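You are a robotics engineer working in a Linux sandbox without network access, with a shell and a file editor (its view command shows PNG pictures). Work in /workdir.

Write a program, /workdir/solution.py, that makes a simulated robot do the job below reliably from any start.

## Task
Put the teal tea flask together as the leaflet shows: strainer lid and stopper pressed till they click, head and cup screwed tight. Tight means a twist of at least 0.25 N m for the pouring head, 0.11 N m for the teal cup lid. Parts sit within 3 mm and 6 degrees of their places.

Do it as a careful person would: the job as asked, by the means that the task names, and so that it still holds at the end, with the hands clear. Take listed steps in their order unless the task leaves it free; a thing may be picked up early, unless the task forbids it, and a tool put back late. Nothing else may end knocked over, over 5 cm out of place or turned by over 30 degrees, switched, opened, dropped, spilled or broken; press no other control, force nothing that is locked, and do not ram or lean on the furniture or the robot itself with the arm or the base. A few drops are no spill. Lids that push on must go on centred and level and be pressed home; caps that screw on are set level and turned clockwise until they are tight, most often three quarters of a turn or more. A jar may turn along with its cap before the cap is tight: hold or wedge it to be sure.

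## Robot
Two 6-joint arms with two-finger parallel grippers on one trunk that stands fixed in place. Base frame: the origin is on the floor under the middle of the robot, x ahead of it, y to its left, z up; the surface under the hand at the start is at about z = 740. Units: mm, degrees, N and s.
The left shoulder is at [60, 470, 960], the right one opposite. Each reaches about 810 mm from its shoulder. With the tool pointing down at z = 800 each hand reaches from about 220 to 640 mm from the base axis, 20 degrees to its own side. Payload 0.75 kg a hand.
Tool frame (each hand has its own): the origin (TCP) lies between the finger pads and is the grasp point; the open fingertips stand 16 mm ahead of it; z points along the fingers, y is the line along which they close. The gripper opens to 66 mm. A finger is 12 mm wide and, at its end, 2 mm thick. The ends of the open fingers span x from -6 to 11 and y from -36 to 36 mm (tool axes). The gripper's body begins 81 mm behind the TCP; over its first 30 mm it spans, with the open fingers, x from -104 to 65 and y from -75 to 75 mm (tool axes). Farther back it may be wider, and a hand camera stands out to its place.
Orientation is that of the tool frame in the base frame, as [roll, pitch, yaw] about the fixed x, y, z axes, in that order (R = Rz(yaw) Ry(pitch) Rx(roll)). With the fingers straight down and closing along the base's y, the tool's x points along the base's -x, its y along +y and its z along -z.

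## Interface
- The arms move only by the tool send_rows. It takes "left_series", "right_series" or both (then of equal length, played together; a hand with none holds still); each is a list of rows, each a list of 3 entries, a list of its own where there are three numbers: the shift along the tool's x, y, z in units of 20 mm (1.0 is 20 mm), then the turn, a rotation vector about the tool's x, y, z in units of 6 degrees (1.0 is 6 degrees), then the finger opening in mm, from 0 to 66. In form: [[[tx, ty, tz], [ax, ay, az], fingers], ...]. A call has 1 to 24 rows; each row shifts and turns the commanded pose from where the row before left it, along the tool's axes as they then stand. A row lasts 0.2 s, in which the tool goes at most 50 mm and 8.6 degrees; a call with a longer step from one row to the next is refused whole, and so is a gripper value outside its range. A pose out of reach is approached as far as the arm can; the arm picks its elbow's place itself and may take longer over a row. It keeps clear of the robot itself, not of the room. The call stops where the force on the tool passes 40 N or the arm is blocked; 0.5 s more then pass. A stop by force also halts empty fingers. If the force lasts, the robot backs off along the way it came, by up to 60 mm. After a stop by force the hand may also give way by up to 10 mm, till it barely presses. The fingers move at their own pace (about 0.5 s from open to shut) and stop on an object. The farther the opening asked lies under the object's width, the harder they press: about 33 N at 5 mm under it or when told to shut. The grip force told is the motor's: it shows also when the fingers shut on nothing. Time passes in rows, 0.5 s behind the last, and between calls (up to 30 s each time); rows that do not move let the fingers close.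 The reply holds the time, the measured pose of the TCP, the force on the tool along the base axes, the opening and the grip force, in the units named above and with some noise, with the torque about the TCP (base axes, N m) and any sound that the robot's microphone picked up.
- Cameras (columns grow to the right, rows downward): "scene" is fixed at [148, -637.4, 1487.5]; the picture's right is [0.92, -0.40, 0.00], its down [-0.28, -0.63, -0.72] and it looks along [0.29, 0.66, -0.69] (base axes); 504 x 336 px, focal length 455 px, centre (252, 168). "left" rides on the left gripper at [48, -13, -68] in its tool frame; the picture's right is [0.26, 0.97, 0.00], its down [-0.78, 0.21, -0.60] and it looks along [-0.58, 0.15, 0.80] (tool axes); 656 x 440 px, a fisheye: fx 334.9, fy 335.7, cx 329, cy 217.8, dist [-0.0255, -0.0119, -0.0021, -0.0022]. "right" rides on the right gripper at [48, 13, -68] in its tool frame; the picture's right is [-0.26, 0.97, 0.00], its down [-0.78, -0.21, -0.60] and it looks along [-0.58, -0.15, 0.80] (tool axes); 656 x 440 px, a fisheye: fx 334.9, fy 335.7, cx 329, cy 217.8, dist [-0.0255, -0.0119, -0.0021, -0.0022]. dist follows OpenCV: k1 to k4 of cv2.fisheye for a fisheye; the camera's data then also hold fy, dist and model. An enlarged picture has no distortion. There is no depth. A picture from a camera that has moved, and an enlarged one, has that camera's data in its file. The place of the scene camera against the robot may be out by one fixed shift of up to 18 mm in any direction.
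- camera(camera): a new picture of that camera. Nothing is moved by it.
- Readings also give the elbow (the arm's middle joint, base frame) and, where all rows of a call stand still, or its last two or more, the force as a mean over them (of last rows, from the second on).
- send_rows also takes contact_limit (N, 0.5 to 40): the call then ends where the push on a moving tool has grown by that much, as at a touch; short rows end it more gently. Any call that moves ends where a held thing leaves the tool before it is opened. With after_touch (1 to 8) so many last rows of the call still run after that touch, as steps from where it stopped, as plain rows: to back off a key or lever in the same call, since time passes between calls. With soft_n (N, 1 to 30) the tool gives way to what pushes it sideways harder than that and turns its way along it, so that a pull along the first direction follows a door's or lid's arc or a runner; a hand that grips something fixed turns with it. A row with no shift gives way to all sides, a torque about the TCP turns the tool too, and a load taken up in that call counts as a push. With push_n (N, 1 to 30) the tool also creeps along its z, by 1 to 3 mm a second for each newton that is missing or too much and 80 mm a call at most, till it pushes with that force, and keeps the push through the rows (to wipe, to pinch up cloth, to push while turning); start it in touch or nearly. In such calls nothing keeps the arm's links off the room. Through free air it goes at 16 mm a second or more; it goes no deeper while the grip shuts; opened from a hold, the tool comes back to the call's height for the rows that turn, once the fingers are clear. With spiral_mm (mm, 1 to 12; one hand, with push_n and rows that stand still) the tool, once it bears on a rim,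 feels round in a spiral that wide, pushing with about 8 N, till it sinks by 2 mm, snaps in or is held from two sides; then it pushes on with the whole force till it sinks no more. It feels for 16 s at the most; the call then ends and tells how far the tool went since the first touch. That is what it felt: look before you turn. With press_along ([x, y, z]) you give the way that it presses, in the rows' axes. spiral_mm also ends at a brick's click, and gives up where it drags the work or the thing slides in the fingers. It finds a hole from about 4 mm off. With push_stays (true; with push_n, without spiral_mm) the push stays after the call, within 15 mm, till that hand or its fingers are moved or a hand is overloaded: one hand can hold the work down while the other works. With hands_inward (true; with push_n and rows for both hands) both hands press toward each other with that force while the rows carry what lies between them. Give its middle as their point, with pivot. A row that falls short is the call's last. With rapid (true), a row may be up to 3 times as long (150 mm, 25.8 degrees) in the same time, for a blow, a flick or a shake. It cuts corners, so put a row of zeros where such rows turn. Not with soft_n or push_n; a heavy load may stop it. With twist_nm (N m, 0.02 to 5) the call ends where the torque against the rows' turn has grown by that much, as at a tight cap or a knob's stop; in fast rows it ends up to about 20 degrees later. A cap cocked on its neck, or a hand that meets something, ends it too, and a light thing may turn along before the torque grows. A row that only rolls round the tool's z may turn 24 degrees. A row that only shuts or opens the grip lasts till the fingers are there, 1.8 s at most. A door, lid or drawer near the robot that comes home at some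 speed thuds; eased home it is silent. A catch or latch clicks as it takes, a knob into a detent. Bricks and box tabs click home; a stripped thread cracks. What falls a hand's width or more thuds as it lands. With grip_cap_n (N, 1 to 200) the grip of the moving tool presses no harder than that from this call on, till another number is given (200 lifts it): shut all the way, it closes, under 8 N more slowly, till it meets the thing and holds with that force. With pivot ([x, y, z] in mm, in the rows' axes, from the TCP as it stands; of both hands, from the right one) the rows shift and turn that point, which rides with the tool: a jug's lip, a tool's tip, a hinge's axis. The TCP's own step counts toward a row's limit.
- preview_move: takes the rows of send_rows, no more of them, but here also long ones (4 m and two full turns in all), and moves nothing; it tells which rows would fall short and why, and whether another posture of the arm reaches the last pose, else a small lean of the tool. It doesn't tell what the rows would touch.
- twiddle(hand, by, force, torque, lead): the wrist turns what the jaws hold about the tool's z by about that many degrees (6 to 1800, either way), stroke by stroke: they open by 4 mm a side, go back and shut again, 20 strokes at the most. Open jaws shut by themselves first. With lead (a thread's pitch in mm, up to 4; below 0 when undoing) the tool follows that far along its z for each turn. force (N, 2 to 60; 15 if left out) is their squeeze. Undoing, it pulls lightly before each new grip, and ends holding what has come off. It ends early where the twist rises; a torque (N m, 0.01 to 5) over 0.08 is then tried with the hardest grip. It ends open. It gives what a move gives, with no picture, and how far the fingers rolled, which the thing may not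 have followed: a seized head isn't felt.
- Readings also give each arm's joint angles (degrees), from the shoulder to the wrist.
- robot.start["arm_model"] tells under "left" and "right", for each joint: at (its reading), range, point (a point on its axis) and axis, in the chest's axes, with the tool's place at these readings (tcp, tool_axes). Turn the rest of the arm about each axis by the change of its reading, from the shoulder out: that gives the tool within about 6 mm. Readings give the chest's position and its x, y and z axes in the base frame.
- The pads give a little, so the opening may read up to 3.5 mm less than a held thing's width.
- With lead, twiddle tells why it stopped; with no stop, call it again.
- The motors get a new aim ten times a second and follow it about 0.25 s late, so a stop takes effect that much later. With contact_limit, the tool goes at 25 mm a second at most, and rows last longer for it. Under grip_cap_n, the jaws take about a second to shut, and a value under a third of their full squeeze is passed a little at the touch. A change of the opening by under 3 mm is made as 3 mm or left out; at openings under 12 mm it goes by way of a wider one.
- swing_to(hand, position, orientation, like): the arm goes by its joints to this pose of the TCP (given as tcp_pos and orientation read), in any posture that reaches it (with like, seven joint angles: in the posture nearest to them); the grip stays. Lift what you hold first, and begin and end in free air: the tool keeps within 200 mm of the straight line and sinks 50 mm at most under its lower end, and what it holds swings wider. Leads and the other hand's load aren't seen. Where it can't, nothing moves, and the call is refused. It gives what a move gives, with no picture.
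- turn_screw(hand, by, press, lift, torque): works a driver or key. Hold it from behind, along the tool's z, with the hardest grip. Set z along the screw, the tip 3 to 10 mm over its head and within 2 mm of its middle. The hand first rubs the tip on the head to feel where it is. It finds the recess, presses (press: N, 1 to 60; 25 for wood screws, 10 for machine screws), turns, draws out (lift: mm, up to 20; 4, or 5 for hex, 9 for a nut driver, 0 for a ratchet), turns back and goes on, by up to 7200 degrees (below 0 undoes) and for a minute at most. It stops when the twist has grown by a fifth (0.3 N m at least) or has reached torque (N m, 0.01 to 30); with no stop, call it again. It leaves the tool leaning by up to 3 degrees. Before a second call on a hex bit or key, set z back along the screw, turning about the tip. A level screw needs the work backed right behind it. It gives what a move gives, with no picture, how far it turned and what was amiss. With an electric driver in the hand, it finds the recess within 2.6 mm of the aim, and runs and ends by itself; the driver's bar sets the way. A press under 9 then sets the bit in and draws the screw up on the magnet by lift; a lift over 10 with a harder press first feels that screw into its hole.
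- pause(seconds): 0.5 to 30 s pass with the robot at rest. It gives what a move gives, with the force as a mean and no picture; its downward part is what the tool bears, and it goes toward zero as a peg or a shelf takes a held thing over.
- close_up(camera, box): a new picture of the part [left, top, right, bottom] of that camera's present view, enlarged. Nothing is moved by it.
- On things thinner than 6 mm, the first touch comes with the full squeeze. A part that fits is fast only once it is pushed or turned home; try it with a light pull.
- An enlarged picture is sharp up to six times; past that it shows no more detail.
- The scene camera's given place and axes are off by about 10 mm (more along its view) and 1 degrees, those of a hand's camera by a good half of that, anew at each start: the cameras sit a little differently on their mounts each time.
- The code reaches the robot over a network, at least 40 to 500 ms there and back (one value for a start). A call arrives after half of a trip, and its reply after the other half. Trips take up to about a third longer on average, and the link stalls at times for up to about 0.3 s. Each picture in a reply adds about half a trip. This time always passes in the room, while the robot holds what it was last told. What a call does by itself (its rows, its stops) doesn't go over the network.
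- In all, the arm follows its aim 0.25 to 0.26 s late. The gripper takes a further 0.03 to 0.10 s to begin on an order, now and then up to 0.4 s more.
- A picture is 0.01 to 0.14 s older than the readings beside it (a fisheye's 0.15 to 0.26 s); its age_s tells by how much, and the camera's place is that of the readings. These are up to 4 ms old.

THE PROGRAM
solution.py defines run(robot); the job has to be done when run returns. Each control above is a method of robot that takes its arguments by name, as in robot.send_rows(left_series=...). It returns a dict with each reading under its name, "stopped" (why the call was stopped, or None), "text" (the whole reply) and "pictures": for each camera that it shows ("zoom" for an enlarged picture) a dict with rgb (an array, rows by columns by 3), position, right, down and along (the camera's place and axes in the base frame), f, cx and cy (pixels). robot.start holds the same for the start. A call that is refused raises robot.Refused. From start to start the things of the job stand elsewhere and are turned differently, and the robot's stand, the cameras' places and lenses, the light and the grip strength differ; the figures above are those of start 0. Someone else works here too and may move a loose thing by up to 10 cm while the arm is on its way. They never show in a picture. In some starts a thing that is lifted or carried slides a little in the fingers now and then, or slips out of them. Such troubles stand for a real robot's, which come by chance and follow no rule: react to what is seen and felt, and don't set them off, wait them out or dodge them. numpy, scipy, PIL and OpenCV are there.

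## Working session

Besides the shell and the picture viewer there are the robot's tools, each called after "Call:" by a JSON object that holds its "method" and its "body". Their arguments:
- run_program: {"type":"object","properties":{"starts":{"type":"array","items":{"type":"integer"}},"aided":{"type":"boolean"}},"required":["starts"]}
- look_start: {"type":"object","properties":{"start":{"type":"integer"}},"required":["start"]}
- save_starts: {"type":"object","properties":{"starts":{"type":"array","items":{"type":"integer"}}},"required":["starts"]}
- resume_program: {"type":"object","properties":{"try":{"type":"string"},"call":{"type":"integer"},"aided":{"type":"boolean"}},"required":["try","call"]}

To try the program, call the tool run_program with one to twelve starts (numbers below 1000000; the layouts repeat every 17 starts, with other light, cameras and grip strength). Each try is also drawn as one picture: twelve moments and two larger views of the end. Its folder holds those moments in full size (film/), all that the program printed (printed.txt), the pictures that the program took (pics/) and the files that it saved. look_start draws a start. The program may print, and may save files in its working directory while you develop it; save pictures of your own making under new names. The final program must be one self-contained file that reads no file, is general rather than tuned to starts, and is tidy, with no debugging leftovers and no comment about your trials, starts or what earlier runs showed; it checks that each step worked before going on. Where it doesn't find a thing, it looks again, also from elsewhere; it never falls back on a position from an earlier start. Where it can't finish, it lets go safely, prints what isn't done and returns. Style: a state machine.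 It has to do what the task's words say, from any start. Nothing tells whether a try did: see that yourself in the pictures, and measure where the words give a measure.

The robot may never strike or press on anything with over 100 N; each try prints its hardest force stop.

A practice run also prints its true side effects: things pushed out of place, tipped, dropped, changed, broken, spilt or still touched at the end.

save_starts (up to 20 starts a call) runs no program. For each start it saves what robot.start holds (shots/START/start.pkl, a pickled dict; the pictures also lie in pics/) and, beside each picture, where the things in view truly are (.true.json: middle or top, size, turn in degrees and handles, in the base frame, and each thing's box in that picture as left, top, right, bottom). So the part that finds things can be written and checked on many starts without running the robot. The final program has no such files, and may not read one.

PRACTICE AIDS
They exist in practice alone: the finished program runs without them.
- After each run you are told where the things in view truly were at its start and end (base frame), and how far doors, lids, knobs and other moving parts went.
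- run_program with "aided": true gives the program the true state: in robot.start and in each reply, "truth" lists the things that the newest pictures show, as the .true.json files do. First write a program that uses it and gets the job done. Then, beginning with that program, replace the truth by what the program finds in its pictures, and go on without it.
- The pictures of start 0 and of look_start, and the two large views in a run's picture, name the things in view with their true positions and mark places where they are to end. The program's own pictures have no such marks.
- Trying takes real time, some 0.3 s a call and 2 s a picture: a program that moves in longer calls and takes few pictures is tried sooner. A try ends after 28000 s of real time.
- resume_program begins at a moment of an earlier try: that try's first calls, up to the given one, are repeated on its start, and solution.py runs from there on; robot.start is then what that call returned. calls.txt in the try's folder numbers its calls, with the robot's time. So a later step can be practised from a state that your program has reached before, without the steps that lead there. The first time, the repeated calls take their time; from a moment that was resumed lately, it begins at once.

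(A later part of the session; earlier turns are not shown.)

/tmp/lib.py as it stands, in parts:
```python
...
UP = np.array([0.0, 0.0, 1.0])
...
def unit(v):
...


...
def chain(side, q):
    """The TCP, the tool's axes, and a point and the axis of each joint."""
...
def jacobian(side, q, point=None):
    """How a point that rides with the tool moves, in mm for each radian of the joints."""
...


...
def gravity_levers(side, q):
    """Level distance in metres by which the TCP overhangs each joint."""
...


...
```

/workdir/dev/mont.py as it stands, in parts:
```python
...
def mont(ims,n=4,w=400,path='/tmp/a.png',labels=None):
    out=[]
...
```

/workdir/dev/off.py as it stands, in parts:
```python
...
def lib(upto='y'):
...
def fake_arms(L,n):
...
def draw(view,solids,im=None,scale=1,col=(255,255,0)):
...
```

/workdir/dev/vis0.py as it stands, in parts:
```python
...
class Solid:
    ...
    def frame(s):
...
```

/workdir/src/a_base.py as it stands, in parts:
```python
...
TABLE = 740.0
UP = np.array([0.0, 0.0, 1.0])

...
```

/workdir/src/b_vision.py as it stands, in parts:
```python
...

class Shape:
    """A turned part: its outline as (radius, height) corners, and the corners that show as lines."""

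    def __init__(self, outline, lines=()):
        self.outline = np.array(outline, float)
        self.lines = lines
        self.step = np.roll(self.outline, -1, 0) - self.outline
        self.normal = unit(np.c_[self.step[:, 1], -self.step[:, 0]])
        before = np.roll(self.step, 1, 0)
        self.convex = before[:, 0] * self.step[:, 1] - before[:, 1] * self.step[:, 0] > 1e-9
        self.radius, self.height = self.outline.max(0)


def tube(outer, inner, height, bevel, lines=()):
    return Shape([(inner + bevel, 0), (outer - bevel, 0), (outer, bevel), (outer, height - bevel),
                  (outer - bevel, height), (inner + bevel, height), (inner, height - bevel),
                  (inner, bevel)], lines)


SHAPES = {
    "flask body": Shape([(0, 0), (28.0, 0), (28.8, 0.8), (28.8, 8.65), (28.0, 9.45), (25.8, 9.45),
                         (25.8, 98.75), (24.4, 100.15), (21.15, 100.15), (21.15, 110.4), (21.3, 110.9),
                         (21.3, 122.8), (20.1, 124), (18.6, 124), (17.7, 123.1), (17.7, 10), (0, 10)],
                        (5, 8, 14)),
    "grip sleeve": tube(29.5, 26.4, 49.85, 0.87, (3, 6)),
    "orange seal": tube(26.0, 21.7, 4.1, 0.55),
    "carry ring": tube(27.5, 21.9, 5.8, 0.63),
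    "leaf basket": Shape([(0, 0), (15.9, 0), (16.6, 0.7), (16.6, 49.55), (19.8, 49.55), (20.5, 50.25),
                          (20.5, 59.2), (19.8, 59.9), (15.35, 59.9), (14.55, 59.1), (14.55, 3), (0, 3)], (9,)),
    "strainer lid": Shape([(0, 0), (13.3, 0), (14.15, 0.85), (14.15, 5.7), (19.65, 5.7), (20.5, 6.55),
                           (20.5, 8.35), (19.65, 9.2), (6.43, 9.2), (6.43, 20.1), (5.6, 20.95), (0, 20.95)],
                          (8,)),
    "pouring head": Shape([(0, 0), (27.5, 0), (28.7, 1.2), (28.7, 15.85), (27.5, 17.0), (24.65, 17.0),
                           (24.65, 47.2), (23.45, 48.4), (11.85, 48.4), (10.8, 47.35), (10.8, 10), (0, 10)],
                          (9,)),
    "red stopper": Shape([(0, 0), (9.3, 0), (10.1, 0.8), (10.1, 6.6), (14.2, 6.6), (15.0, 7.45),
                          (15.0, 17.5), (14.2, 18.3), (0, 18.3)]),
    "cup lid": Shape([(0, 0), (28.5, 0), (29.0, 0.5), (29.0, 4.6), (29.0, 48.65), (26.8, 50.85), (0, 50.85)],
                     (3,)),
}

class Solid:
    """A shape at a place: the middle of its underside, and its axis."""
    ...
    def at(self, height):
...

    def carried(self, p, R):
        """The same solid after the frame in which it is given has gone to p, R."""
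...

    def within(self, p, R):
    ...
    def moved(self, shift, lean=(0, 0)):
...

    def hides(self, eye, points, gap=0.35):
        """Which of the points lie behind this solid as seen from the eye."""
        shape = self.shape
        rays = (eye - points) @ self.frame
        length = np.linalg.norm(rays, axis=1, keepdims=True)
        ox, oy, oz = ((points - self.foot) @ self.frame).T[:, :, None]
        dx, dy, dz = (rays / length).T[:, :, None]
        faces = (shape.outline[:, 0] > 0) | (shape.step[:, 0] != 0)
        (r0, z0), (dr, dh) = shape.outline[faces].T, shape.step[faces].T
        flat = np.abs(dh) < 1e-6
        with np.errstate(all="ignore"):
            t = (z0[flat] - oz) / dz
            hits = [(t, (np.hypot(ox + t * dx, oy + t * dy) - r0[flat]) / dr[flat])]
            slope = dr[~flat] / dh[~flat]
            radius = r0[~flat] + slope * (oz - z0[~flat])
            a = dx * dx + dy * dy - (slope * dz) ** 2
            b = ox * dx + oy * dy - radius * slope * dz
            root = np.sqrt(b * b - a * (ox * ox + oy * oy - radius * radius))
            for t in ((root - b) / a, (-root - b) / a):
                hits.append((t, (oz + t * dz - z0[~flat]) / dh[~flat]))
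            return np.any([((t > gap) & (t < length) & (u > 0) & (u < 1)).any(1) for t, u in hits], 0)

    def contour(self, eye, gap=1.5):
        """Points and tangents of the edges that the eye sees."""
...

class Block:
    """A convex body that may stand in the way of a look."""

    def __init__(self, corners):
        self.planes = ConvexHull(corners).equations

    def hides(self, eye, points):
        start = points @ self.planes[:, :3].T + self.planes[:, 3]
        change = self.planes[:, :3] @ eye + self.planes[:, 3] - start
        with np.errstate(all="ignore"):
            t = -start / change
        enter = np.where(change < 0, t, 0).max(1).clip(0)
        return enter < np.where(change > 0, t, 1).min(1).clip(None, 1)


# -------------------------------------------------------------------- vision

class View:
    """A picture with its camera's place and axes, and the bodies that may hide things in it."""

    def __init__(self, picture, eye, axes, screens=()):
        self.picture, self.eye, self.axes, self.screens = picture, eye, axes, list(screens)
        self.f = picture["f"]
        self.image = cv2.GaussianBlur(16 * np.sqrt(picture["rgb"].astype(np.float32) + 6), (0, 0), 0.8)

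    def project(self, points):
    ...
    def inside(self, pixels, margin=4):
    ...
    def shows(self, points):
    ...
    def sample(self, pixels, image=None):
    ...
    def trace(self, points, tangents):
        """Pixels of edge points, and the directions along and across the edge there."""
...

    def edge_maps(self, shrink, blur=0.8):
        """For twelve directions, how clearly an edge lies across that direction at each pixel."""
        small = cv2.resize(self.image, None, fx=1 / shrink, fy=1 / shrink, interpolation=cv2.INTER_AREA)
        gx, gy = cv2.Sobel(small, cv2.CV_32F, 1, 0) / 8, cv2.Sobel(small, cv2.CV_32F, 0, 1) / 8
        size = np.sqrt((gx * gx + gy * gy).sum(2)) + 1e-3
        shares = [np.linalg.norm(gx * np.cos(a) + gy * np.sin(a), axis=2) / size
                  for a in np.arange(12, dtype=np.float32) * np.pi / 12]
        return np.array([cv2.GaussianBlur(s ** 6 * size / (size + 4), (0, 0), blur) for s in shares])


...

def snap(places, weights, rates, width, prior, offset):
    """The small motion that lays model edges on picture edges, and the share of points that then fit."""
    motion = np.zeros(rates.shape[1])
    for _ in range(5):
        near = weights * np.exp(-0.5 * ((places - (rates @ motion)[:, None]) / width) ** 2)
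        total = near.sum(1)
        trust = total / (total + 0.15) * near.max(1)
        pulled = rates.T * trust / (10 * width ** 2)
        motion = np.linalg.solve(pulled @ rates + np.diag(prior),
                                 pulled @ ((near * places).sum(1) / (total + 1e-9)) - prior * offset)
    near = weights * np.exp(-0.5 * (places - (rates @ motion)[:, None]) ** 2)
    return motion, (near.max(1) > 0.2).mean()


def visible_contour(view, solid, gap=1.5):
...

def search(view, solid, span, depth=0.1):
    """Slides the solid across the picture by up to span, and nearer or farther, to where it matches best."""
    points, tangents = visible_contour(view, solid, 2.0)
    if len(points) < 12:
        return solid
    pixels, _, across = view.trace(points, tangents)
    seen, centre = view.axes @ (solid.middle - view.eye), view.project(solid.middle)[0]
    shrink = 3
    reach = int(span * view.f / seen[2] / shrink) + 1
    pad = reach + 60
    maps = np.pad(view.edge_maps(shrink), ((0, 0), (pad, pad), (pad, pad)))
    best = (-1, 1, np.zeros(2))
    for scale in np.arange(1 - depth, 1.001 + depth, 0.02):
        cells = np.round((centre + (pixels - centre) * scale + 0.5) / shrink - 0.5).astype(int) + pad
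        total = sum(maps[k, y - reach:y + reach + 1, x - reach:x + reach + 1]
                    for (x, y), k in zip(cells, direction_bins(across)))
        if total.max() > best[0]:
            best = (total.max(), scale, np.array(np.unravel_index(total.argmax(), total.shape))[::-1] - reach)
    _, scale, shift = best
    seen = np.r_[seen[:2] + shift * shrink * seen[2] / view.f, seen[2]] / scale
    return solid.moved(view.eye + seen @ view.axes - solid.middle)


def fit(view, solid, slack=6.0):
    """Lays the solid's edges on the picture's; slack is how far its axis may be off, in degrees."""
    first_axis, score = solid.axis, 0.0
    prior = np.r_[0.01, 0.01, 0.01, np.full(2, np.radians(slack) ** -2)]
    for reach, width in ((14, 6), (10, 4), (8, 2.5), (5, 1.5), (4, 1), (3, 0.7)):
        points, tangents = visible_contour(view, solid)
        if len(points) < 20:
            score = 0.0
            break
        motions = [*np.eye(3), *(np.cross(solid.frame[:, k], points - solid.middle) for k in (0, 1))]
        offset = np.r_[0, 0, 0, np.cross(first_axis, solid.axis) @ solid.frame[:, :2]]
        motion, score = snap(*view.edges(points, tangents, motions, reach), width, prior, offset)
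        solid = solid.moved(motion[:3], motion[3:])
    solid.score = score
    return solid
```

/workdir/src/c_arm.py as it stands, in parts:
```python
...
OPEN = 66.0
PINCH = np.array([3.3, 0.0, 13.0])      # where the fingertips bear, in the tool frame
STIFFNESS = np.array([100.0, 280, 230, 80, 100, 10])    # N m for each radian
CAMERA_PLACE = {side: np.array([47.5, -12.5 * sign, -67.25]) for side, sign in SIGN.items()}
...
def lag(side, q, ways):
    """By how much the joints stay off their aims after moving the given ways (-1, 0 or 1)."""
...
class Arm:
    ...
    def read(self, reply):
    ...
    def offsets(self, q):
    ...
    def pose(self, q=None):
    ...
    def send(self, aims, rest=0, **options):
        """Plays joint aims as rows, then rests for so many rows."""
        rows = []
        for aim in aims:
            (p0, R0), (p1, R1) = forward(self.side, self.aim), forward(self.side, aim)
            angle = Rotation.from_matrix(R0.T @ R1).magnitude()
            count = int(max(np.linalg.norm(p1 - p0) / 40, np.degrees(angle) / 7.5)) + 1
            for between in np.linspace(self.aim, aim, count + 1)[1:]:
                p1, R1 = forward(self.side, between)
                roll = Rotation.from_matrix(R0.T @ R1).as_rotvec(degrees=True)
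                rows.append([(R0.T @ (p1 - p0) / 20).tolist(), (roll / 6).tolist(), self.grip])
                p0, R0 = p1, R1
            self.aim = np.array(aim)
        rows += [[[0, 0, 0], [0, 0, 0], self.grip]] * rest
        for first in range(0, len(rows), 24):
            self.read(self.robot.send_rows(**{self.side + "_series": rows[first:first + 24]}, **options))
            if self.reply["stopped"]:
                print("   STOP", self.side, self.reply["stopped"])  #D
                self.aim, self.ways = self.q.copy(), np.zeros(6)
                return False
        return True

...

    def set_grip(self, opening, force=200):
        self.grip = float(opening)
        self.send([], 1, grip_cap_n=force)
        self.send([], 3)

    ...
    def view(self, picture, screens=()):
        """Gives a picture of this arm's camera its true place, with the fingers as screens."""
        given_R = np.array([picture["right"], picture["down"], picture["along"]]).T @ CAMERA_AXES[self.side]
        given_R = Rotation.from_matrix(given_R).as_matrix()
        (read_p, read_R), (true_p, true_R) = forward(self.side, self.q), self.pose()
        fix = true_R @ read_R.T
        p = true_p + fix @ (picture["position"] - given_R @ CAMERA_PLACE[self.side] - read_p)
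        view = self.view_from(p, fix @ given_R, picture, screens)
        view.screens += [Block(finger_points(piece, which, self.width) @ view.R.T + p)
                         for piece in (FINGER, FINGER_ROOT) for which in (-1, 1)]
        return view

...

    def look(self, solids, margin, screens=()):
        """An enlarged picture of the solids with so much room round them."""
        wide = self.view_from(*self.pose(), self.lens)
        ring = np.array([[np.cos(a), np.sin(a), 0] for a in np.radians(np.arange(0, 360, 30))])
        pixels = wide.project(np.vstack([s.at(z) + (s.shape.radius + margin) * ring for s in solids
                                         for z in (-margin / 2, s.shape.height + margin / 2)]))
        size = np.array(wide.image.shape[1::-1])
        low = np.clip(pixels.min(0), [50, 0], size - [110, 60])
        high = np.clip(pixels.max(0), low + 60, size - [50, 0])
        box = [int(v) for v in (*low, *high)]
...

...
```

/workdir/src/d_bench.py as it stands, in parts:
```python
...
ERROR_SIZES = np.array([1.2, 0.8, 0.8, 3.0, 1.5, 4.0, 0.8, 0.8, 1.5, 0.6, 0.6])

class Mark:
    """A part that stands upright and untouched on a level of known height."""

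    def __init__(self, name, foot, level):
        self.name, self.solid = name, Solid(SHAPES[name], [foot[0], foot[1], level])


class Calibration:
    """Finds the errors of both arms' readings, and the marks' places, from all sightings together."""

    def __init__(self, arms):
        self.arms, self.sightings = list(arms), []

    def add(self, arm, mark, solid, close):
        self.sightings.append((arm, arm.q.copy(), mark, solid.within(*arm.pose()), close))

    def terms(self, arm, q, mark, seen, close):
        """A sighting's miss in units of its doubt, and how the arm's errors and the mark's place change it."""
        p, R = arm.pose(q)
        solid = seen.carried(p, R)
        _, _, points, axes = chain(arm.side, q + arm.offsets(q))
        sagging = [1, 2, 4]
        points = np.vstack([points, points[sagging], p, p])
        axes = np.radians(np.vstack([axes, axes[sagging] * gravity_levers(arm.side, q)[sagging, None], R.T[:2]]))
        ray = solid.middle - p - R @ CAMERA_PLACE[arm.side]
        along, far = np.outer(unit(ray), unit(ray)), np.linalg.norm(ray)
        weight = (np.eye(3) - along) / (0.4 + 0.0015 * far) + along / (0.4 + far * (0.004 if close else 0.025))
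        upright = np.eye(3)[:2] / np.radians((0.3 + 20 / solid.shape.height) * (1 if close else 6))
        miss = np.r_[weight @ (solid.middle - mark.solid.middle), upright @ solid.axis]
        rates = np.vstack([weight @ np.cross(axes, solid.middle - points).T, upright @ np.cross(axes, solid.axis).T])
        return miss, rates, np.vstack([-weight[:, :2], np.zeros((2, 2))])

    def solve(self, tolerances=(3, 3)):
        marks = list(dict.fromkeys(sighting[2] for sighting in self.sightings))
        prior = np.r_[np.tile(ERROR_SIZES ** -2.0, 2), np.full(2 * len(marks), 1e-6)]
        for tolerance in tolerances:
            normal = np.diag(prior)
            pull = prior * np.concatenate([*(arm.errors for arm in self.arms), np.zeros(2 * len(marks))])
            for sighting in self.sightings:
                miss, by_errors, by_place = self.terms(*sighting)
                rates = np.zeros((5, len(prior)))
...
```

```bash
cd /workdir && python3 - <<'E'
s=open('src/b_vision.py').read()
a=s.index('    def edge_maps'); b=s.index('def snap(')
s=s[:a]+'''    def edge_maps(self, shrink):
        """For twelve directions, how clearly an edge lies across that direction at each pixel."""
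        if shrink not in self.maps:
            small = cv2.resize(self.image, None, fx=1 / shrink, fy=1 / shrink, interpolation=cv2.INTER_AREA)
            gx, gy = cv2.Sobel(small, cv2.CV_32F, 1, 0) / 8, cv2.Sobel(small, cv2.CV_32F, 0, 1) / 8
            size = np.sqrt((gx * gx + gy * gy).sum(2)) + 1e-3
            shares = [np.linalg.norm(gx * np.cos(a) + gy * np.sin(a), axis=2) / size
                      for a in np.arange(12, dtype=np.float32) * np.pi / 12]
            self.maps[shrink] = [np.pad(cv2.GaussianBlur(s ** 6 * size / (size + 4), (0, 0), 0.8), MAP_BORDER)
                                 for s in shares]
        return self.maps[shrink]

    def colour(self, points):
        """The usual redness, blueness and brightness at these points, as logarithms."""
        red, green, blue = np.log(np.median(self.sample(self.project(points)[None], self.picture["rgb"])[0], 0) + 4)
        return np.array([red - green, blue - green, green])


'''+s[b:]
s=s.replace('''        self.f = picture["f"]
''','''        self.f, self.maps = picture["f"], {}
''')
s=s.replace('''class View:''','''MAP_BORDER = 200


class View:''').replace('vision\n\nMAP_BORDER','vision\n\nMAP_BORDER')
a=s.index('def search('); b=s.index('def fit(')
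s=s[:a]+'''def search(view, solid, span, depth=0.075):
    """Slides the solid across the picture by up to span, and nearer or farther, to where it matches best."""
    points, tangents = visible_contour(view, solid, 2.5)
    if len(points) < 12:
        return solid.moved(np.zeros(3))
    pixels, _, across = view.trace(points, tangents)
    bins = np.round(np.arctan2(across[:, 1], across[:, 0]) / np.pi * 12).astype(int) % 12
    centre = view.project(solid.middle)[0]
    rates = (view.project(solid.middle + 0.1 * np.eye(3)) - centre).T * 10
    sharpness = np.linalg.norm(rates, 2)
    shrink = int(np.clip(0.7 * sharpness, 1, 4))
    maps, reach = view.edge_maps(shrink), min(int(span * sharpness / shrink) + 1, MAP_BORDER - 60)
    best = (-1, 1, np.zeros(2))
    for scale in np.arange(1 - depth, 1.001 + depth, 0.025):
        cells = np.round((centre + (pixels - centre) * scale + 0.5) / shrink - 0.5).astype(int) + MAP_BORDER
        total = sum(maps[k][y - reach:y + reach + 1, x - reach:x + reach + 1] for (x, y), k in zip(cells, bins))
        if total.max() > best[0]:
            best = (total.max(), scale, np.array(np.unravel_index(total.argmax(), total.shape))[::-1] - reach)
    match, scale, shift = best
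    ray = solid.middle - view.eye
    found = solid.moved((ray + np.linalg.pinv(rates, 1e-3) @ shift * shrink) / scale - ray)
    found.score = match / len(points)
    return found


'''+s[b:]
s=s.replace('''    for reach, width in ((14, 6), (10, 4), (8, 2.5), (5, 1.5), (4, 1), (3, 0.7)):
''','''    for reach, width in ((14, 6), (10, 4), (8, 2.5), (5, 1.5), (4, 1), (3, 0.7))[2 * ("dist" in view.picture):]:
''')
open('src/b_vision.py','w').write(s)
E
cat >> src/d_bench.py <<'E'


# For each part a circle on its surface (radius, height), and its colour there against the table's.
PAINT = {"flask body": ((25.8, 60), (-0.7, 0.17, -0.57)), "grip sleeve": ((28, 49.85), (-0.05, 0.06, 0.1)),
         "orange seal": ((23.9, 4.1), (0.44, -0.39, -0.37)), "carry ring": ((24.7, 5.8), (-0.1, 0.22, -0.78)),
         "leaf basket": ((17.5, 59.9), (-0.15, 0.24, -0.1)), "strainer lid": ((14, 9.2), (-0.13, 0.23, -0.1)),
         "pouring head": ((17.5, 48.4), (-0.15, 0.26, -0.94)), "red stopper": ((8, 18.3), (1.03, 0.19, -1.1)),
         "cup lid": ((16, 50.85), (-1.0, 0.24, -0.25))}
FIELD = np.array([[x, y, TABLE] for x in range(225, 740, 45) for y in range(-495, 500, 45)])


def colour_miss(view, name, solid, table_colour):
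    (radius, height), usual = PAINT[name]
    points = solid.at(height) + radius * CIRCLE @ solid.frame.T
    points = points[view.shows(points) & ~solid.hides(view.eye, points)]
    if len(points) < 3:
        return np.inf
    doubt = [0.04 + 0.2 * abs(usual[0]), 0.04 + 0.15 * abs(usual[1]), 0.25]
    return np.linalg.norm((view.colour(points) - table_colour - usual) / doubt)


def detect(view, name, level):
    """Upright solids in a whole picture that have this part's shape and colour, the best first."""
    shape, spots = SHAPES[name], FIELD[view.shows(FIELD)]
    table_colour = view.colour(spots[spots[:, 0] < 620])
    rough = [search(view, Solid(shape, [x, y, level]), 28, 0.025)
             for x, y, _ in FIELD[view.inside(view.project(FIELD))] if np.linalg.norm([x, y, level] - view.eye) < 540]
    rough = [s for s in rough if s.score > 0.12 and colour_miss(view, name, s, table_colour) < 4]
    found = []
    for solid in sorted(rough, key=lambda s: -s.score)[:5]:
        solid = fit(view, solid, 1.5)
        solid.score *= view.shows(solid.contour(view.eye)[0]).mean()
        solid.cm = colour_miss(view, name, solid, table_colour)  #D
        if solid.score > 0.3 and colour_miss(view, name, solid, table_colour) < 3.5:
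            found.append(solid)
    return sorted(found, key=lambda s: -s.score)
E
sed -i 's/^UP = np.array(\[0.0, 0.0, 1.0\])/&\nCIRCLE = np.array([[np.cos(a), np.sin(a), 0] for a in np.radians(np.arange(0, 360, 20))])/' src/a_base.py
python3 - <<'E'
s=open('/workdir/src/c_arm.py').read()
s=s.replace('''        ring = np.array([[np.cos(a), np.sin(a), 0] for a in np.radians(np.arange(0, 360, 30))])
''','').replace("(s.shape.radius + margin) * ring for","(s.shape.radius + margin) * CIRCLE for")
open('/workdir/src/c_arm.py','w').write(s)
E
cat > /tmp/t3.py <<'E'
sys_path=__import__('sys').path.insert(0,'/workdir/dev')
from off import *
L=lib(); C=pickle.load(open('/workdir/dev/cal14.pkl','rb'))
R=[]
for n in map(int,sys.argv[1:]):
    c=C[n]
    l=pickle.load(open(f'/workdir/runs/014_start{n}/log.pkl','rb')); arms=fake_arms(L,n); t0=time.time()
    for i,v in enumerate(l['views']):
        a=arms[v['side']]; a.mount=c['mount'][a.side]; a.q=v['q']; a.width=v['width']
        a.errors=c['errors'][a.side]; tv=a.view(v['pic']); a.errors=np.zeros(11); view=a.view(v['pic'])
        for k in L.SHAPES:
            T=L.Solid(L.SHAPES[k],c['feet'][k]); vis=tv.shows(T.contour(tv.eye)[0]).mean(); far=np.linalg.norm(T.middle-tv.eye)
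            F=L.detect(view,k,c['feet'][k][2]); ok=[f for f in F if np.linalg.norm(view.project(f.middle)-tv.project(T.middle))<4]
            bad=[f for f in F if f not in ok]
            R.append((n,i,k,vis,far,ok[0].score if ok else 0,ok[0].cm if ok else 0,ok[0].foot[2]-T.foot[2] if ok else 0,[(f.score,f.cm,*f.foot) for f in bad]))
    print(n,time.time()-t0)
pickle.dump(R,open(f'/tmp/det{sys.argv[1]}.pkl','wb'))
E
(OMP_NUM_THREADS=1 python3 /tmp/t3.py 0 1 3 8 & OMP_NUM_THREADS=1 python3 /tmp/t3.py 10 13 14 15; wait)
cat > /tmp/t4.py <<'E'
import pickle,numpy as np
np.set_printoptions(linewidth=200,suppress=True,precision=2)
R=pickle.load(open('/tmp/det0.pkl','rb'))+pickle.load(open('/tmp/det10.pkl','rb'))
for k in dict.fromkeys(r[2] for r in R):
    g=[r for r in R if r[2]==k and r[3]>.9 and r[4]<520]; s=np.array([r[5:8] for r in g])
    print(k,len(g),'scores',np.sort(s[:,0])[:8],np.median(s[:,0]).round(2),'cm',s[:,1].max().round(1),'dz',s[:,2].min().round(),s[:,2].max().round())
    b=sorted([(*f,r[0],r[1]) for r in R if r[2]==k for f in r[8]])[::-1]; b=list({(round(x[0],1),x[-2],x[-1]):x for x in b[::-1]}.values())[::-1]
    print('   bad',len(b),' '.join('(%.2f c%.1f %d,%d,%d s%d v%d)'%x for x in b[:4]))
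E
python3 /tmp/t4.py
```

```text
0 48.21084523200989
1 53.137070655822754
3 43.37811231613159
8 41.27366232872009
10 52.427189111709595
13 50.338019132614136
14 44.29333305358887
15 43.925857067108154
flask body 40 scores [0.79 0.84 0.87 0.88 0.88 0.89 0.89 0.89] 0.93 cm 2.6 dz -29.0 16.0
   bad 71 (0.80 c1.0 425,-104,741 s10 v6) (0.79 c2.4 326,52,734 s0 v2) (0.68 c0.9 342,65,752 s0 v8) (0.67 c0.4 480,45,747 s1 v2)
grip sleeve 27 scores [0.75 0.75 0.78 0.81 0.81 0.83 0.85 0.86] 0.89 cm 0.8 dz -20.0 12.0
   bad 110 (0.88 c3.0 422,-12,724 s10 v6) (0.86 c3.3 355,131,707 s0 v7) (0.85 c1.9 457,-50,707 s14 v5) (0.83 c3.4 349,121,726 s0 v7)
orange seal 37 scores [0.   0.   0.   0.82 0.88 0.89 0.91 0.91] 0.94 cm 2.4 dz -33.0 14.0
   bad 13 (0.70 c3.4 513,25,745 s14 v2) (0.67 c2.4 462,26,763 s14 v0) (0.66 c2.1 331,143,737 s0 v2) (0.61 c2.9 540,15,726 s14 v3)
carry ring 32 scores [0.78 0.81 0.82 0.87 0.88 0.89 0.9  0.9 ] 0.95 cm 1.7 dz -27.0 18.0
   bad 143 (0.90 c2.1 643,29,705 s0 v7) (0.86 c2.4 554,101,774 s13 v6) (0.85 c2.4 684,280,707 s14 v4) (0.83 c3.4 571,44,732 s0 v6)
leaf basket 38 scores [0.76 0.76 0.78 0.79 0.82 0.82 0.84 0.84] 0.88 cm 2.4 dz -24.0 9.0
   bad 115 (0.87 c3.5 492,16,712 s14 v5) (0.85 c1.9 446,-167,724 s13 v9) (0.83 c3.2 487,9,722 s14 v5) (0.83 c2.8 347,199,726 s0 v7)
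strainer lid 41 scores [0.89 0.9  0.9  0.9  0.9  0.91 0.92 0.93] 1.0 cm 1.1 dz -47.0 12.0
   bad 127 (0.90 c3.0 439,284,722 s8 v8) (0.77 c3.2 322,237,725 s0 v1) (0.77 c2.8 389,58,727 s10 v6) (0.76 c2.4 609,396,740 s10 v0)
pouring head 39 scores [0.85 0.89 0.9  0.92 0.93 0.93 0.94 0.95] 0.96 cm 1.7 dz -24.0 14.0
   bad 93 (0.79 c3.4 572,-38,752 s10 v6) (0.75 c2.3 456,-51,720 s14 v5) (0.74 c3.5 577,-16,768 s10 v1) (0.71 c3.5 457,204,759 s0 v8)
red stopper 41 scores [0.   0.   0.89 0.9  0.9  0.92 0.94 0.95] 1.0 cm 1.5 dz -23.0 17.0
   bad 8 (0.69 c0.7 577,45,737 s1 v4) (0.51 c1.1 581,46,749 s1 v1) (0.50 c0.6 444,159,748 s10 v0) (0.49 c0.5 429,157,726 s10 v3)
cup lid 38 scores [0.77 0.84 0.88 0.91 0.92 0.92 0.92 0.92] 0.97 cm 1.7 dz -26.0 18.0
   bad 129 (0.90 c1.4 698,-25,730 s10 v7) (0.86 c1.3 343,16,714 s0 v0) (0.85 c1.5 384,49,692 s8 v0) (0.84 c2.3 322,52,716 s0 v2)
```

```bash
cd /workdir && python3 - <<'E'
s=open('src/d_bench.py').read()
a=s.index('def colour_miss(')
s=s[:a]+'''def colour_miss(colours, name):
    """How far colours, taken against the table's, lie from this part's; up to 3 is usual."""
    usual = PAINT[name][1]
    return np.linalg.norm((colours - usual) / [0.04 + 0.2 * abs(usual[0]), 0.04 + 0.15 * abs(usual[1]), 0.25], axis=-1)


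def detect(view, name, level):
    """Upright solids in a whole picture that have this part's shape and colour, the best first."""
    shape, (radius, height) = SHAPES[name], PAINT[name][0]
    near = FIELD[view.inside(view.project(FIELD), -20) & (np.linalg.norm(FIELD - view.eye, axis=1) < 540)]
    table_colour = np.median(view.colours(near[view.shows(near) & (near[:, 0] < 620)]), 0)
    patch = np.array([[x, y, level - TABLE + height] for x in range(-39, 40, 3) for y in range(-39, 40, 3)])
    rough = [search(view, Solid(shape, [*spot[:2], level]), 30, 0.025) for spot in near
             if (colour_miss(view.colours(spot + patch) - table_colour, name) < 2.5).sum() > 10]
    found = []
    for solid in sorted(rough, key=lambda s: -s.score)[:8]:
        solid = fit(view, solid, 1.5)
        points = solid.at(height) + radius * CIRCLE
        points = points[view.shows(points) & ~solid.hides(view.eye, points)]
        if len(points) > 2 and abs(solid.foot[2] - level) < 55:
            miss = colour_miss(np.median(view.colours(points), 0) - table_colour, name)
            solid.cm, solid.fs, solid.ss = miss, solid.score, search(view, solid, 0, 0).score  #D
            shown = view.shows(solid.contour(view.eye)[0]).mean()
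            solid.score *= shown * np.exp(-(miss / 4) ** 4)
            found.append(solid)
    return sorted(found, key=lambda s: -s.score)
'''
open('src/d_bench.py','w').write(s)
s=open('src/b_vision.py').read()
a=s.index('    def colour('); b=s.index('def snap(')
s=s[:a]+'''    def colours(self, points):
        """Redness, blueness and brightness at these points, as logarithms."""
        red, green, blue = 2 * np.log(self.sample(self.project(points)[None])[0].T)
        return np.c_[red - green, blue - green, green]


'''+s[b:]
open('src/b_vision.py','w').write(s)
s=open('/tmp/t3.py').read()
s=s.replace("ok[0].foot[2]-T.foot[2] if ok else 0,[(f.score,f.cm,*f.foot)","ok[0].ss if ok else 0,[(f.score,f.cm,f.ss,*f.foot)")
open('/tmp/t3.py','w').write(s)
s=open('/tmp/t4.py').read()
s=s.replace("'dz',s[:,2].min().round(),s[:,2].max().round()","'ss',np.sort(s[:,2])[:6],np.median(s[:,2]).round(2)").replace("c%.1f %d","c%.1f e%.2f %d")
open('/tmp/t4.py','w').write(s)
E
(OMP_NUM_THREADS=1 python3 /tmp/t3.py 0 1 3 8 & OMP_NUM_THREADS=1 python3 /tmp/t3.py 10 13 14 15; wait); python3 /tmp/t4.py
```

```text
0 30.213151931762695
1 32.90919637680054
3 30.944892168045044
8 30.365519046783447
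10 29.16417121887207
13 32.353415727615356
14 31.757460832595825
15 31.86229634284973
flask body 40 scores [0.72 0.73 0.87 0.88 0.88 0.88 0.88 0.88] 0.93 cm 2.4 ss [0.59 0.61 0.65 0.65 0.66 0.66] 0.69
   bad 192 (0.68 c0.3 e0.41 535,-94,746 s3 v7) (0.66 c1.6 e0.49 512,38,715 s1 v4) (0.65 c1.0 e0.44 342,64,756 s0 v8) (0.65 c0.5 e0.55 586,256,740 s15 v1)
grip sleeve 27 scores [0.   0.   0.75 0.75 0.78 0.81 0.81 0.83] 0.88 cm 0.9 ss [0.   0.   0.51 0.51 0.51 0.51] 0.56
   bad 202 (0.79 c2.0 e0.53 457,-50,707 s14 v5) (0.77 c0.8 e0.60 406,17,719 s10 v5) (0.75 c1.3 e0.55 474,35,702 s3 v5) (0.74 c1.9 e0.59 414,-23,730 s10 v0)
orange seal 37 scores [0.   0.   0.   0.88 0.88 0.88 0.88 0.89] 0.94 cm 1.9 ss [0.   0.   0.   0.49 0.56 0.57] 0.61
   bad 85 (0.73 c1.5 e0.53 379,167,745 s1 v2) (0.69 c2.0 e0.47 401,136,745 s13 v8) (0.64 c1.0 e0.55 354,135,761 s13 v0) (0.59 c1.8 e0.51 436,257,771 s15 v4)
carry ring 32 scores [0.78 0.81 0.82 0.82 0.87 0.88 0.89 0.89] 0.95 cm 1.5 ss [0.49 0.52 0.55 0.55 0.55 0.56] 0.59
   bad 273 (0.86 c1.0 e0.61 446,-65,774 s14 v5) (0.85 c0.8 e0.52 569,76,749 s15 v6) (0.84 c0.7 e0.51 409,26,753 s10 v5) (0.82 c2.2 e0.63 643,29,705 s0 v7)
leaf basket 38 scores [0.76 0.76 0.78 0.79 0.82 0.82 0.82 0.83] 0.87 cm 2.0 ss [0.45 0.49 0.49 0.5  0.5  0.51] 0.56
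   bad 229 (0.79 c2.0 e0.44 446,-167,724 s13 v9) (0.71 c1.8 e0.43 310,207,733 s10 v0) (0.65 c1.6 e0.44 310,204,725 s10 v0) (0.63 c1.6 e0.37 711,-118,749 s0 v7)
strainer lid 41 scores [0.89 0.9  0.9  0.9  0.9  0.91 0.93 0.93] 1.0 cm 1.0 ss [0.58 0.59 0.6  0.6  0.6  0.6 ] 0.63
   bad 249 (0.76 c1.1 e0.51 610,246,752 s14 v9) (0.75 c0.7 e0.48 534,-113,744 s8 v1) (0.68 c1.5 e0.35 434,-181,744 s13 v7) (0.68 c1.2 e0.43 682,-219,752 s1 v9)
pouring head 39 scores [0.84 0.85 0.9  0.92 0.92 0.93 0.94 0.94] 0.96 cm 2.0 ss [0.58 0.68 0.68 0.7  0.7  0.71] 0.75
   bad 124 (0.71 c1.9 e0.46 456,-51,720 s14 v5) (0.67 c1.8 e0.40 519,-106,741 s3 v9) (0.66 c1.9 e0.42 596,-89,760 s3 v7) (0.57 c1.5 e0.47 387,44,762 s8 v0)
red stopper 41 scores [0.   0.   0.87 0.89 0.91 0.94 0.94 0.95] 1.0 cm 1.6 ss [0.   0.   0.69 0.69 0.69 0.71] 0.75
   bad 28 (0.51 c1.9 e0.25 576,-146,727 s13 v7) (0.50 c0.5 e0.37 444,159,748 s10 v0) (0.48 c1.5 e0.53 446,150,736 s10 v1) (0.41 c1.3 e0.18 395,-29,740 s15 v8)
cup lid 38 scores [0.77 0.84 0.88 0.91 0.92 0.92 0.92 0.92] 0.97 cm 1.7 ss [0.59 0.61 0.62 0.62 0.62 0.62] 0.71
   bad 230 (0.89 c1.4 e0.63 698,-25,730 s10 v7) (0.84 c1.9 e0.53 423,-73,710 s10 v6) (0.83 c1.2 e0.66 703,-285,732 s13 v9) (0.83 c1.5 e0.66 681,-194,738 s1 v4)
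```

```bash
cd /workdir && cat > /tmp/t5.py <<'E'
sys_path=__import__('sys').path.insert(0,'/workdir/dev')
from off import *
from mont import mont
L=lib(); C=pickle.load(open('/workdir/dev/cal14.pkl','rb'))
R=pickle.load(open('/tmp/det0.pkl','rb'))+pickle.load(open('/tmp/det10.pkl','rb'))
ims=[];lab=[]
for n,i,k in [r[:3] for r in R if r[3]>.9 and r[4]<520 and r[5]==0]:
    c=C[n]; l=pickle.load(open(f'/workdir/runs/014_start{n}/log.pkl','rb')); arms=fake_arms(L,n); v=l['views'][i]
    a=arms[v['side']]; a.mount=c['mount'][a.side]; a.q=v['q']; a.width=v['width']
    a.errors=c['errors'][a.side]; tv=a.view(v['pic']); a.errors=np.zeros(11); view=a.view(v['pic'])
    T=L.Solid(L.SHAPES[k],c['feet'][k]); F=L.detect(view,k,c['feet'][k][2])
    im=draw(view,F[:1],scale=3,col=(0,0,255)); im=draw(tv,[T],im,scale=3); u=(tv.project(T.middle)[0]*3).astype(int)
    im=np.pad(im,((200,200),(200,200),(0,0))); ims.append(im[u[1]+50:u[1]+350,u[0]+50:u[0]+350]); lab.append(f'{n} {i} {k} {u//3}')
mont(ims,4,300,'/tmp/a.png',lab)
E
python3 /tmp/t5.py
```

```text
(no output)
```

View /tmp/a.png

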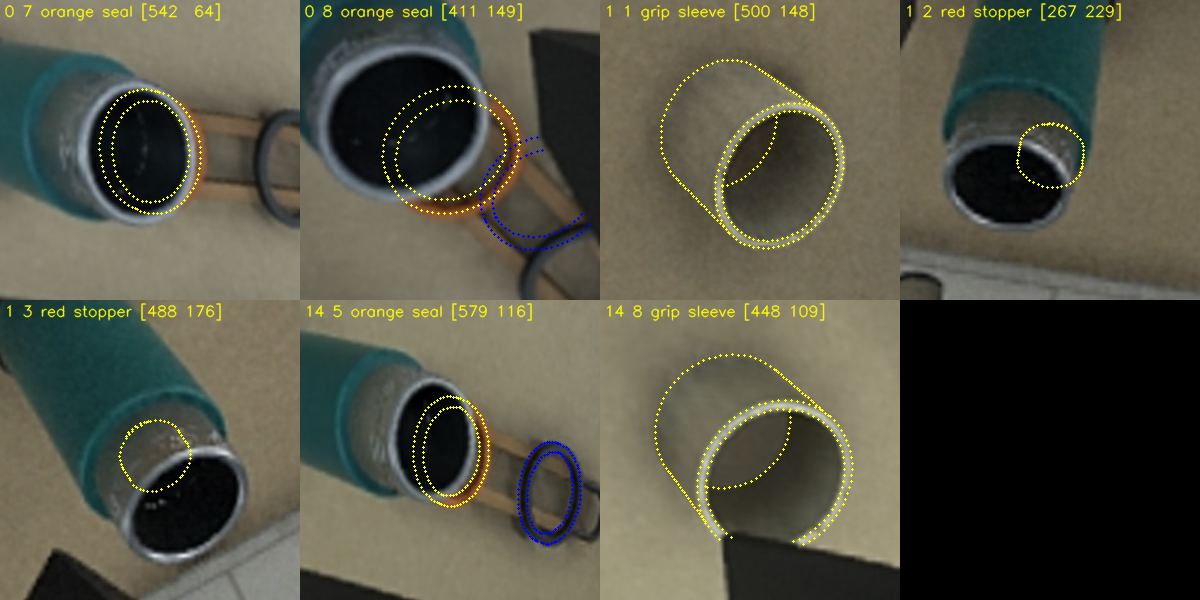

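```bash
cd /workdir && python3 - <<'E'
s=open('src/b_vision.py').read()
a=s.index('class Shape:'); b=s.index('def tube(')
s=s[:a]+'''class Shape:
    """A turned part: its outline as (radius, height) corners, and the corners that show as lines."""

    def __init__(self, outline, lines=()):
        self.outline = np.array(outline, float)
        self.lines = lines
        self.step = np.roll(self.outline, -1, 0) - self.outline
        self.normal = unit(np.c_[self.step[:, 1], -self.step[:, 0]])
        before = np.roll(self.step, 1, 0)
        self.convex = before[:, 0] * self.step[:, 1] - before[:, 1] * self.step[:, 0] > 1e-9
        self.radius, self.height = self.outline.max(0)

    def hides(self, eye, points):
        """Which of the points lie behind the shape as seen from the eye, all in the shape's frame."""
        length = np.linalg.norm(eye - points, axis=1, keepdims=True)
        ox, oy, oz = points.T[:, :, None]
        dx, dy, dz = ((eye - points) / length).T[:, :, None]
        faces = (self.outline[:, 0] > 0) | (self.step[:, 0] != 0)
        (r0, z0), (dr, dh) = self.outline[faces].T, self.step[faces].T
        flat = np.abs(dh) < 1e-6
        with np.errstate(all="ignore"):
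            t = (z0[flat] - oz) / dz
            hits = [(t, (np.hypot(ox + t * dx, oy + t * dy) - r0[flat]) / dr[flat])]
            slope = dr[~flat] / dh[~flat]
            radius = r0[~flat] + slope * (oz - z0[~flat])
            a = dx * dx + dy * dy - (slope * dz) ** 2
            b = ox * dx + oy * dy - radius * slope * dz
            root = np.sqrt(b * b - a * (ox * ox + oy * oy - radius * radius))
            for t in ((root - b) / a, (-root - b) / a):
                hits.append((t, (oz + t * dz - z0[~flat]) / dh[~flat]))
            return np.any([((t > 0.35) & (t < length) & (u > 0) & (u < 1)).any(1) for t, u in hits], 0)

    def edges(self, eye, gap):
        """Points and tangents of the lines at which the eye would see an edge, hidden or not."""
        away, facing = max(np.hypot(*eye[:2]), 1e-6), np.arctan2(eye[1], eye[0])
        points, tangents = [], []
        for i, (r, z) in enumerate(self.outline):
            before, after, step = self.normal[i - 1], self.normal[i], self.step[i]
            if r > 0 and (self.convex[i] or i in self.lines):
                a = np.linspace(0, 2 * np.pi, int(2 * np.pi * r / gap) + 4, endpoint=False)
                sight = np.c_[away * np.cos(a - facing) - r, np.full(len(a), eye[2] - z)]
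                first, second = sight @ before > 0, sight @ after > 0
                a = a[first | second if i in self.lines else first != second]
                points.append(np.c_[r * np.cos(a), r * np.sin(a), np.full(len(a), z)])
                tangents.append(np.c_[-np.sin(a), np.cos(a), 0 * a])
            if after[0] > 0.3 and np.hypot(*step) > 2.5:
                cosine = (r - after[1] * (eye[2] - z) / after[0]) / away
                count = int(np.hypot(*step) / gap) + 1
                line = self.outline[i] + ((np.arange(count) + 0.5) / count)[:, None] * step
                for a in facing + np.arccos(cosine) * np.array([1, -1]) if abs(cosine) < 1 else ():
                    outward = np.array([np.cos(a), np.sin(a)])
                    points.append(np.c_[line[:, :1] * outward, line[:, 1]])
                    tangents.append(np.tile(unit(np.r_[step[0] * outward, step[1]]), (count, 1)))
        return np.vstack(points), np.vstack(tangents)


class Stack:
    """Shapes on one axis, each at its height, that count as one shape."""

    def __init__(self, members):
        self.members = members
        self.radius = max(shape.radius for shape, _ in members)
        self.height = max(shape.height + height for shape, height in members)

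    def hides(self, eye, points):
        return np.any([shape.hides(eye - height * UP, points - height * UP) for shape, height in self.members], 0)

    def edges(self, eye, gap):
        found = [(*shape.edges(eye - height * UP, gap), height) for shape, height in self.members]
        return np.vstack([points + height * UP for points, _, height in found]), np.vstack([f[1] for f in found])


'''+s[b:]
a=s.index('    def hides(self, eye, points, gap=0.35)'); b=s.index('class Block:')
s=s[:a]+'''    def hides(self, eye, points):
        return self.shape.hides((eye - self.foot) @ self.frame, (points - self.foot) @ self.frame)

    def contour(self, eye, gap=1.5):
        """Points and tangents of the edges that the eye sees."""
        eye = (eye - self.foot) @ self.frame
        points, tangents = self.shape.edges(eye, gap)
        shown = ~self.shape.hides(eye, points)
        return points[shown] @ self.frame.T + self.foot, tangents[shown] @ self.frame.T


'''+s[b:]
open('src/b_vision.py','w').write(s)

s=open('src/c_arm.py').read()
s=s.replace('''PINCH = np.array([3.3, 0.0, 13.0])      # where the fingertips bear, in the tool frame''','''TIPS = np.array([3.3, 0.0, 16.0])       # the point between the fingertips, in the tool frame''')
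s=s.replace('''    def set_grip(self''','''    def settle(self, p, R, point, across, along):
        """Nudges the lighter joints till a point that rides with the tool is where this pose has it."""
        weights = 1 / np.array([across / 2, across / 2, along, 0.4, 0.4, 2]) ** 2
        stiffness = 1 / np.array([0.2, 1e-3, 0.5, 0.3, 0.5, 1e-3]) ** 2
        for attempt in range(9):
            now_p, now_R = self.pose()
            miss = np.r_[p + R @ point - now_p - now_R @ point, Rotation.from_matrix(R @ now_R.T).as_rotvec(degrees=True)]
            log("      settle", miss)  #D
            if max(np.hypot(*miss[:2]) / across, abs(miss[2]) / along) < 1 + 0.12 * attempt:
                return
            rates = np.vstack([np.radians(jacobian(self.side, self.q, now_p + now_R @ point)), chain(self.side, self.q)[3].T])
            step = np.linalg.solve(rates.T * weights @ rates + np.diag(stiffness), rates.T * weights @ miss)
            ways = np.where(np.abs(step) > 0.03, np.sign(step), self.ways)
            turnabout = lag(self.side, self.q, ways) - lag(self.side, self.q, self.ways)
            self.ways = ways
            self.send([self.aim + 0.8 * step - 0.5 * turnabout], 5)

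    def set_grip(self''')
s=s.replace('''    def look(self, solids''','''    def overview(self):
        return self.view(self.robot.camera(camera=self.side)["pictures"][self.side])

    def look(self, solids''')
s=s.replace('''        view.screens += [Block''','''        view.arm, view.q = self, self.q.copy()
        view.screens += [Block''')
s=s.replace('''                print("   STOP", self.side, self.reply["stopped"])  #D''','''                log("   STOP", self.side, self.reply["stopped"], self.force)  #D''')
open('src/c_arm.py','w').write(s)

s=open('src/d_bench.py').read()
a=s.index('class Mark:'); b=s.index('class Calibration:')
s=s[:a]+'''class Mark:
    """A part that stands upright and untouched on a level of known height."""

    def __init__(self, shape, foot, level):
        self.solid = Solid(shape, [foot[0], foot[1], level])


class Sighting:
    """A solid as an arm's camera saw it; it is kept in the tool frame, so it follows the calibration."""

    def __init__(self, view, solid):
        self.arm, self.q, self.score = view.arm, view.q, solid.score
        self.seen, self.enlarged = solid.within(*self.arm.pose(self.q)), "dist" not in view.picture

    def foot_on(self, level):
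        """Where the solid stands if it stands on this level."""
        p, R = self.arm.pose(self.q)
        eye = p + R @ (CAMERA_PLACE[self.arm.side] + self.arm.mount[:3])
        ray, half = p + R @ self.seen.middle - eye, self.seen.shape.height / 2
        return eye + ray * (level + half - eye[2]) / ray[2] - half * UP

    def terms(self, mark):
        """The miss against a mark in units of doubt, and how the arm's errors and the mark's place change it."""
        arm, q, sagging = self.arm, self.q, [1, 2, 4]
        p, R = arm.pose(q)
        solid = self.seen.carried(p, R)
        _, _, points, axes = chain(arm.side, q + arm.offsets(q))
        points = np.vstack([points, points[sagging], p, p])
        axes = np.radians(np.vstack([axes, axes[sagging] * gravity_levers(arm.side, q)[sagging, None], R.T[:2]]))
        ray = solid.middle - p - R @ CAMERA_PLACE[arm.side]
        along, far = np.outer(unit(ray), unit(ray)), np.linalg.norm(ray)
        depth_doubt, lean_doubt = (0.004, 1) if self.enlarged else (0.025, 6)
        weight = (np.eye(3) - along) / (0.4 + 0.0015 * far) + along / (0.4 + depth_doubt * far)
        upright = np.eye(3)[:2] / np.radians((0.3 + 20 / solid.shape.height) * lean_doubt)
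        miss = np.r_[weight @ (solid.middle - mark.solid.middle), upright @ solid.axis]
        rates = np.vstack([weight @ np.cross(axes, solid.middle - points).T, upright @ np.cross(axes, solid.axis).T])
        return miss, rates, np.vstack([-weight[:, :2], np.zeros((2, 2))])


def calibrate(arms, pairs, tolerances=(3, 3)):
    """Finds the errors of both arms' readings, and the marks' places, from pairs of sighting and mark."""
    marks = list(dict.fromkeys(mark for _, mark in pairs))
    prior = np.r_[np.tile(ERROR_SIZES ** -2.0, 2), np.full(2 * len(marks), 1e-6)]
    for tolerance in tolerances:
        normal = np.diag(prior)
        pull = prior * np.concatenate([*(arm.errors for arm in arms), np.zeros(2 * len(marks))])
        for sighting, mark in pairs:
            miss, by_errors, by_place = sighting.terms(mark)
            rates = np.zeros((5, len(prior)))
            first, spot = 11 * arms.index(sighting.arm), 22 + 2 * marks.index(mark)
            rates[:, first:first + 11], rates[:, spot:spot + 2] = by_errors, by_place
            trust = 1 / (1 + miss @ miss / tolerance ** 2)
            normal += trust * rates.T @ rates
            pull += trust * rates.T @ miss
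        step = -np.linalg.solve(normal, pull)
        for arm, change in zip(arms, step[:22].reshape(2, 11)):
            arm.errors += change
        for mark, shift in zip(marks, step[22:].reshape(-1, 2)):
            mark.solid = mark.solid.moved(np.r_[shift, 0])


'''+s[s.index('# For each part a circle'):]
a=s.index('    found = []\n    for solid in sorted(rough')
s=s[:a]+'''
    def likeness(solid):
        points = solid.at(height) + radius * CIRCLE
        points = points[view.shows(points) & ~solid.hides(view.eye, points)]
        if len(points) < 3 or abs(solid.foot[2] - level) > 55:
            return 0
        miss = colour_miss(np.median(view.colours(points), 0) - table_colour, name)
        return solid.score * view.shows(solid.contour(view.eye, 3)[0]).mean() * np.exp(-(miss / 4) ** 4)

    found = [fit(view, solid, 1.5) for solid in sorted(rough, key=likeness)[-4:]]
    for solid in found:
        solid.score = likeness(solid)
    return sorted((solid for solid in found if solid.score > 0.6), key=lambda solid: -solid.score)


def agree(detections, levels, reach):
    """For each part, the place on which most views agree within reach, and their sightings of it."""
    groups = []
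    for name, views in detections.items():
        feet = {sighting: sighting.foot_on(levels[name]) for sightings in views for sighting in sightings}
        for foot in feet.values():
            near = [[s for s in sightings if np.linalg.norm(feet[s] - foot) < reach] for sightings in views]
            group = [sightings[0] for sightings in near if sightings]
            groups.append((sum((s.score - 0.55) ** 2 for s in group), name, np.median([feet[s] for s in group], 0), group))
    chosen = {}
    for support, name, foot, group in sorted(groups, key=lambda g: -g[0]):
        if name not in chosen and support > 0.05 and all(np.linalg.norm(foot - f) > 35 for f, _ in chosen.values()):
            chosen[name] = foot, group
    return chosen
'''
s=s.replace('''< 2.5).sum() > 10]

''','''< 2.5).sum() > 10]

''').replace('''    rough = [search(view, Solid(shape, [*spot[:2], level]), 30, 0.025) for spot in near
             if (colour_miss(view.colours(spot + patch) - table_colour, name) < 2.5).sum() > 10]
''','''    rough = [search(view, Solid(shape, [*spot[:2], level]), 30, 0.025) for spot in near
             if (colour_miss(view.colours(spot + patch) - table_colour, name) < 2.5).sum() > 10]
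''')
open('src/d_bench.py','w').write(s)
E
cat > /tmp/t6.py <<'E'
sys_path=__import__('sys').path.insert(0,'/workdir/dev')
from off import *
L=lib(); C=pickle.load(open('/workdir/dev/cal14.pkl','rb'))
for n in map(int,sys.argv[1:]):
    c=C[n]
    l=pickle.load(open(f'/workdir/runs/014_start{n}/log.pkl','rb')); arms=fake_arms(L,n); t0=time.time()
    lev={k:c['feet'][k][2] for k in L.SHAPES}; det={k:[] for k in lev}
    for i,v in enumerate(l['views']):
        if i in (4,9): continue
        a=arms[v['side']]; a.mount=c['mount'][a.side]; a.q=v['q']; a.width=v['width']; view=a.view(v['pic'])
        for k in lev: det[k].append([L.Sighting(view,s) for s in L.detect(view,k,lev[k])])
    t1=time.time()
    for reach in (70,25,8):
        ch=L.agree(det,lev,reach); marks={k:L.Mark(L.SHAPES[k],f,lev[k]) for k,(f,g) in ch.items()}
        pairs=[(s,marks[k]) for k,(f,g) in ch.items() for s in g]
        L.calibrate(list(arms.values()),pairs,(30,10,5,3,3))
    print(n,'t %.0f %.1f'%(t1-t0,time.time()-t1),' '.join('%s:%d(%.0f)'%(k.split()[-1],len(ch[k][1]),np.linalg.norm(marks[k].solid.foot-c['feet'][k])) if k in ch else k+':MISSING' for k in lev))
E
(OMP_NUM_THREADS=1 python3 /tmp/t6.py 0 1 3 8 & OMP_NUM_THREADS=1 python3 /tmp/t6.py 10 13 14 15; wait)
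```

```text
10 t 17 0.4 body:6(2) sleeve:5(2) seal:4(2) ring:3(2) basket:2(3) lid:4(2) head:8(2) stopper:4(2) lid:4(2)
13 t 17 0.3 body:5(2) sleeve:4(2) seal:6(2) ring:5(2) basket:4(2) lid:4(1) head:1(1) stopper:4(2) cup lid:MISSING
14 t 17 0.4 body:6(1) sleeve:2(2) seal:6(2) ring:5(2) basket:4(4) lid:4(4) head:4(2) stopper:5(2) lid:5(2)
15 t 22 0.4 body:3(2) sleeve:2(2) seal:5(3) ring:3(2) basket:7(2) lid:5(1) head:7(2) stopper:8(1) lid:5(1)
0 t 19 0.6 body:4(2) sleeve:3(3) seal:3(2) ring:4(1) basket:5(2) lid:6(3) head:5(2) stopper:6(3) lid:8(2)
1 t 19 0.4 body:6(2) sleeve:4(3) seal:5(2) ring:5(2) basket:3(2) lid:4(2) head:2(2) stopper:3(2) lid:7(1)
3 t 25 0.6 body:5(1) sleeve:2(0) seal:5(2) ring:3(1) basket:6(1) lid:7(1) head:7(1) stopper:7(1) lid:5(1)
8 t 18 0.4 body:6(2) sleeve:5(2) seal:5(2) ring:4(3) basket:5(2) lid:8(2) head:5(1) stopper:1(2) lid:4(2)
```

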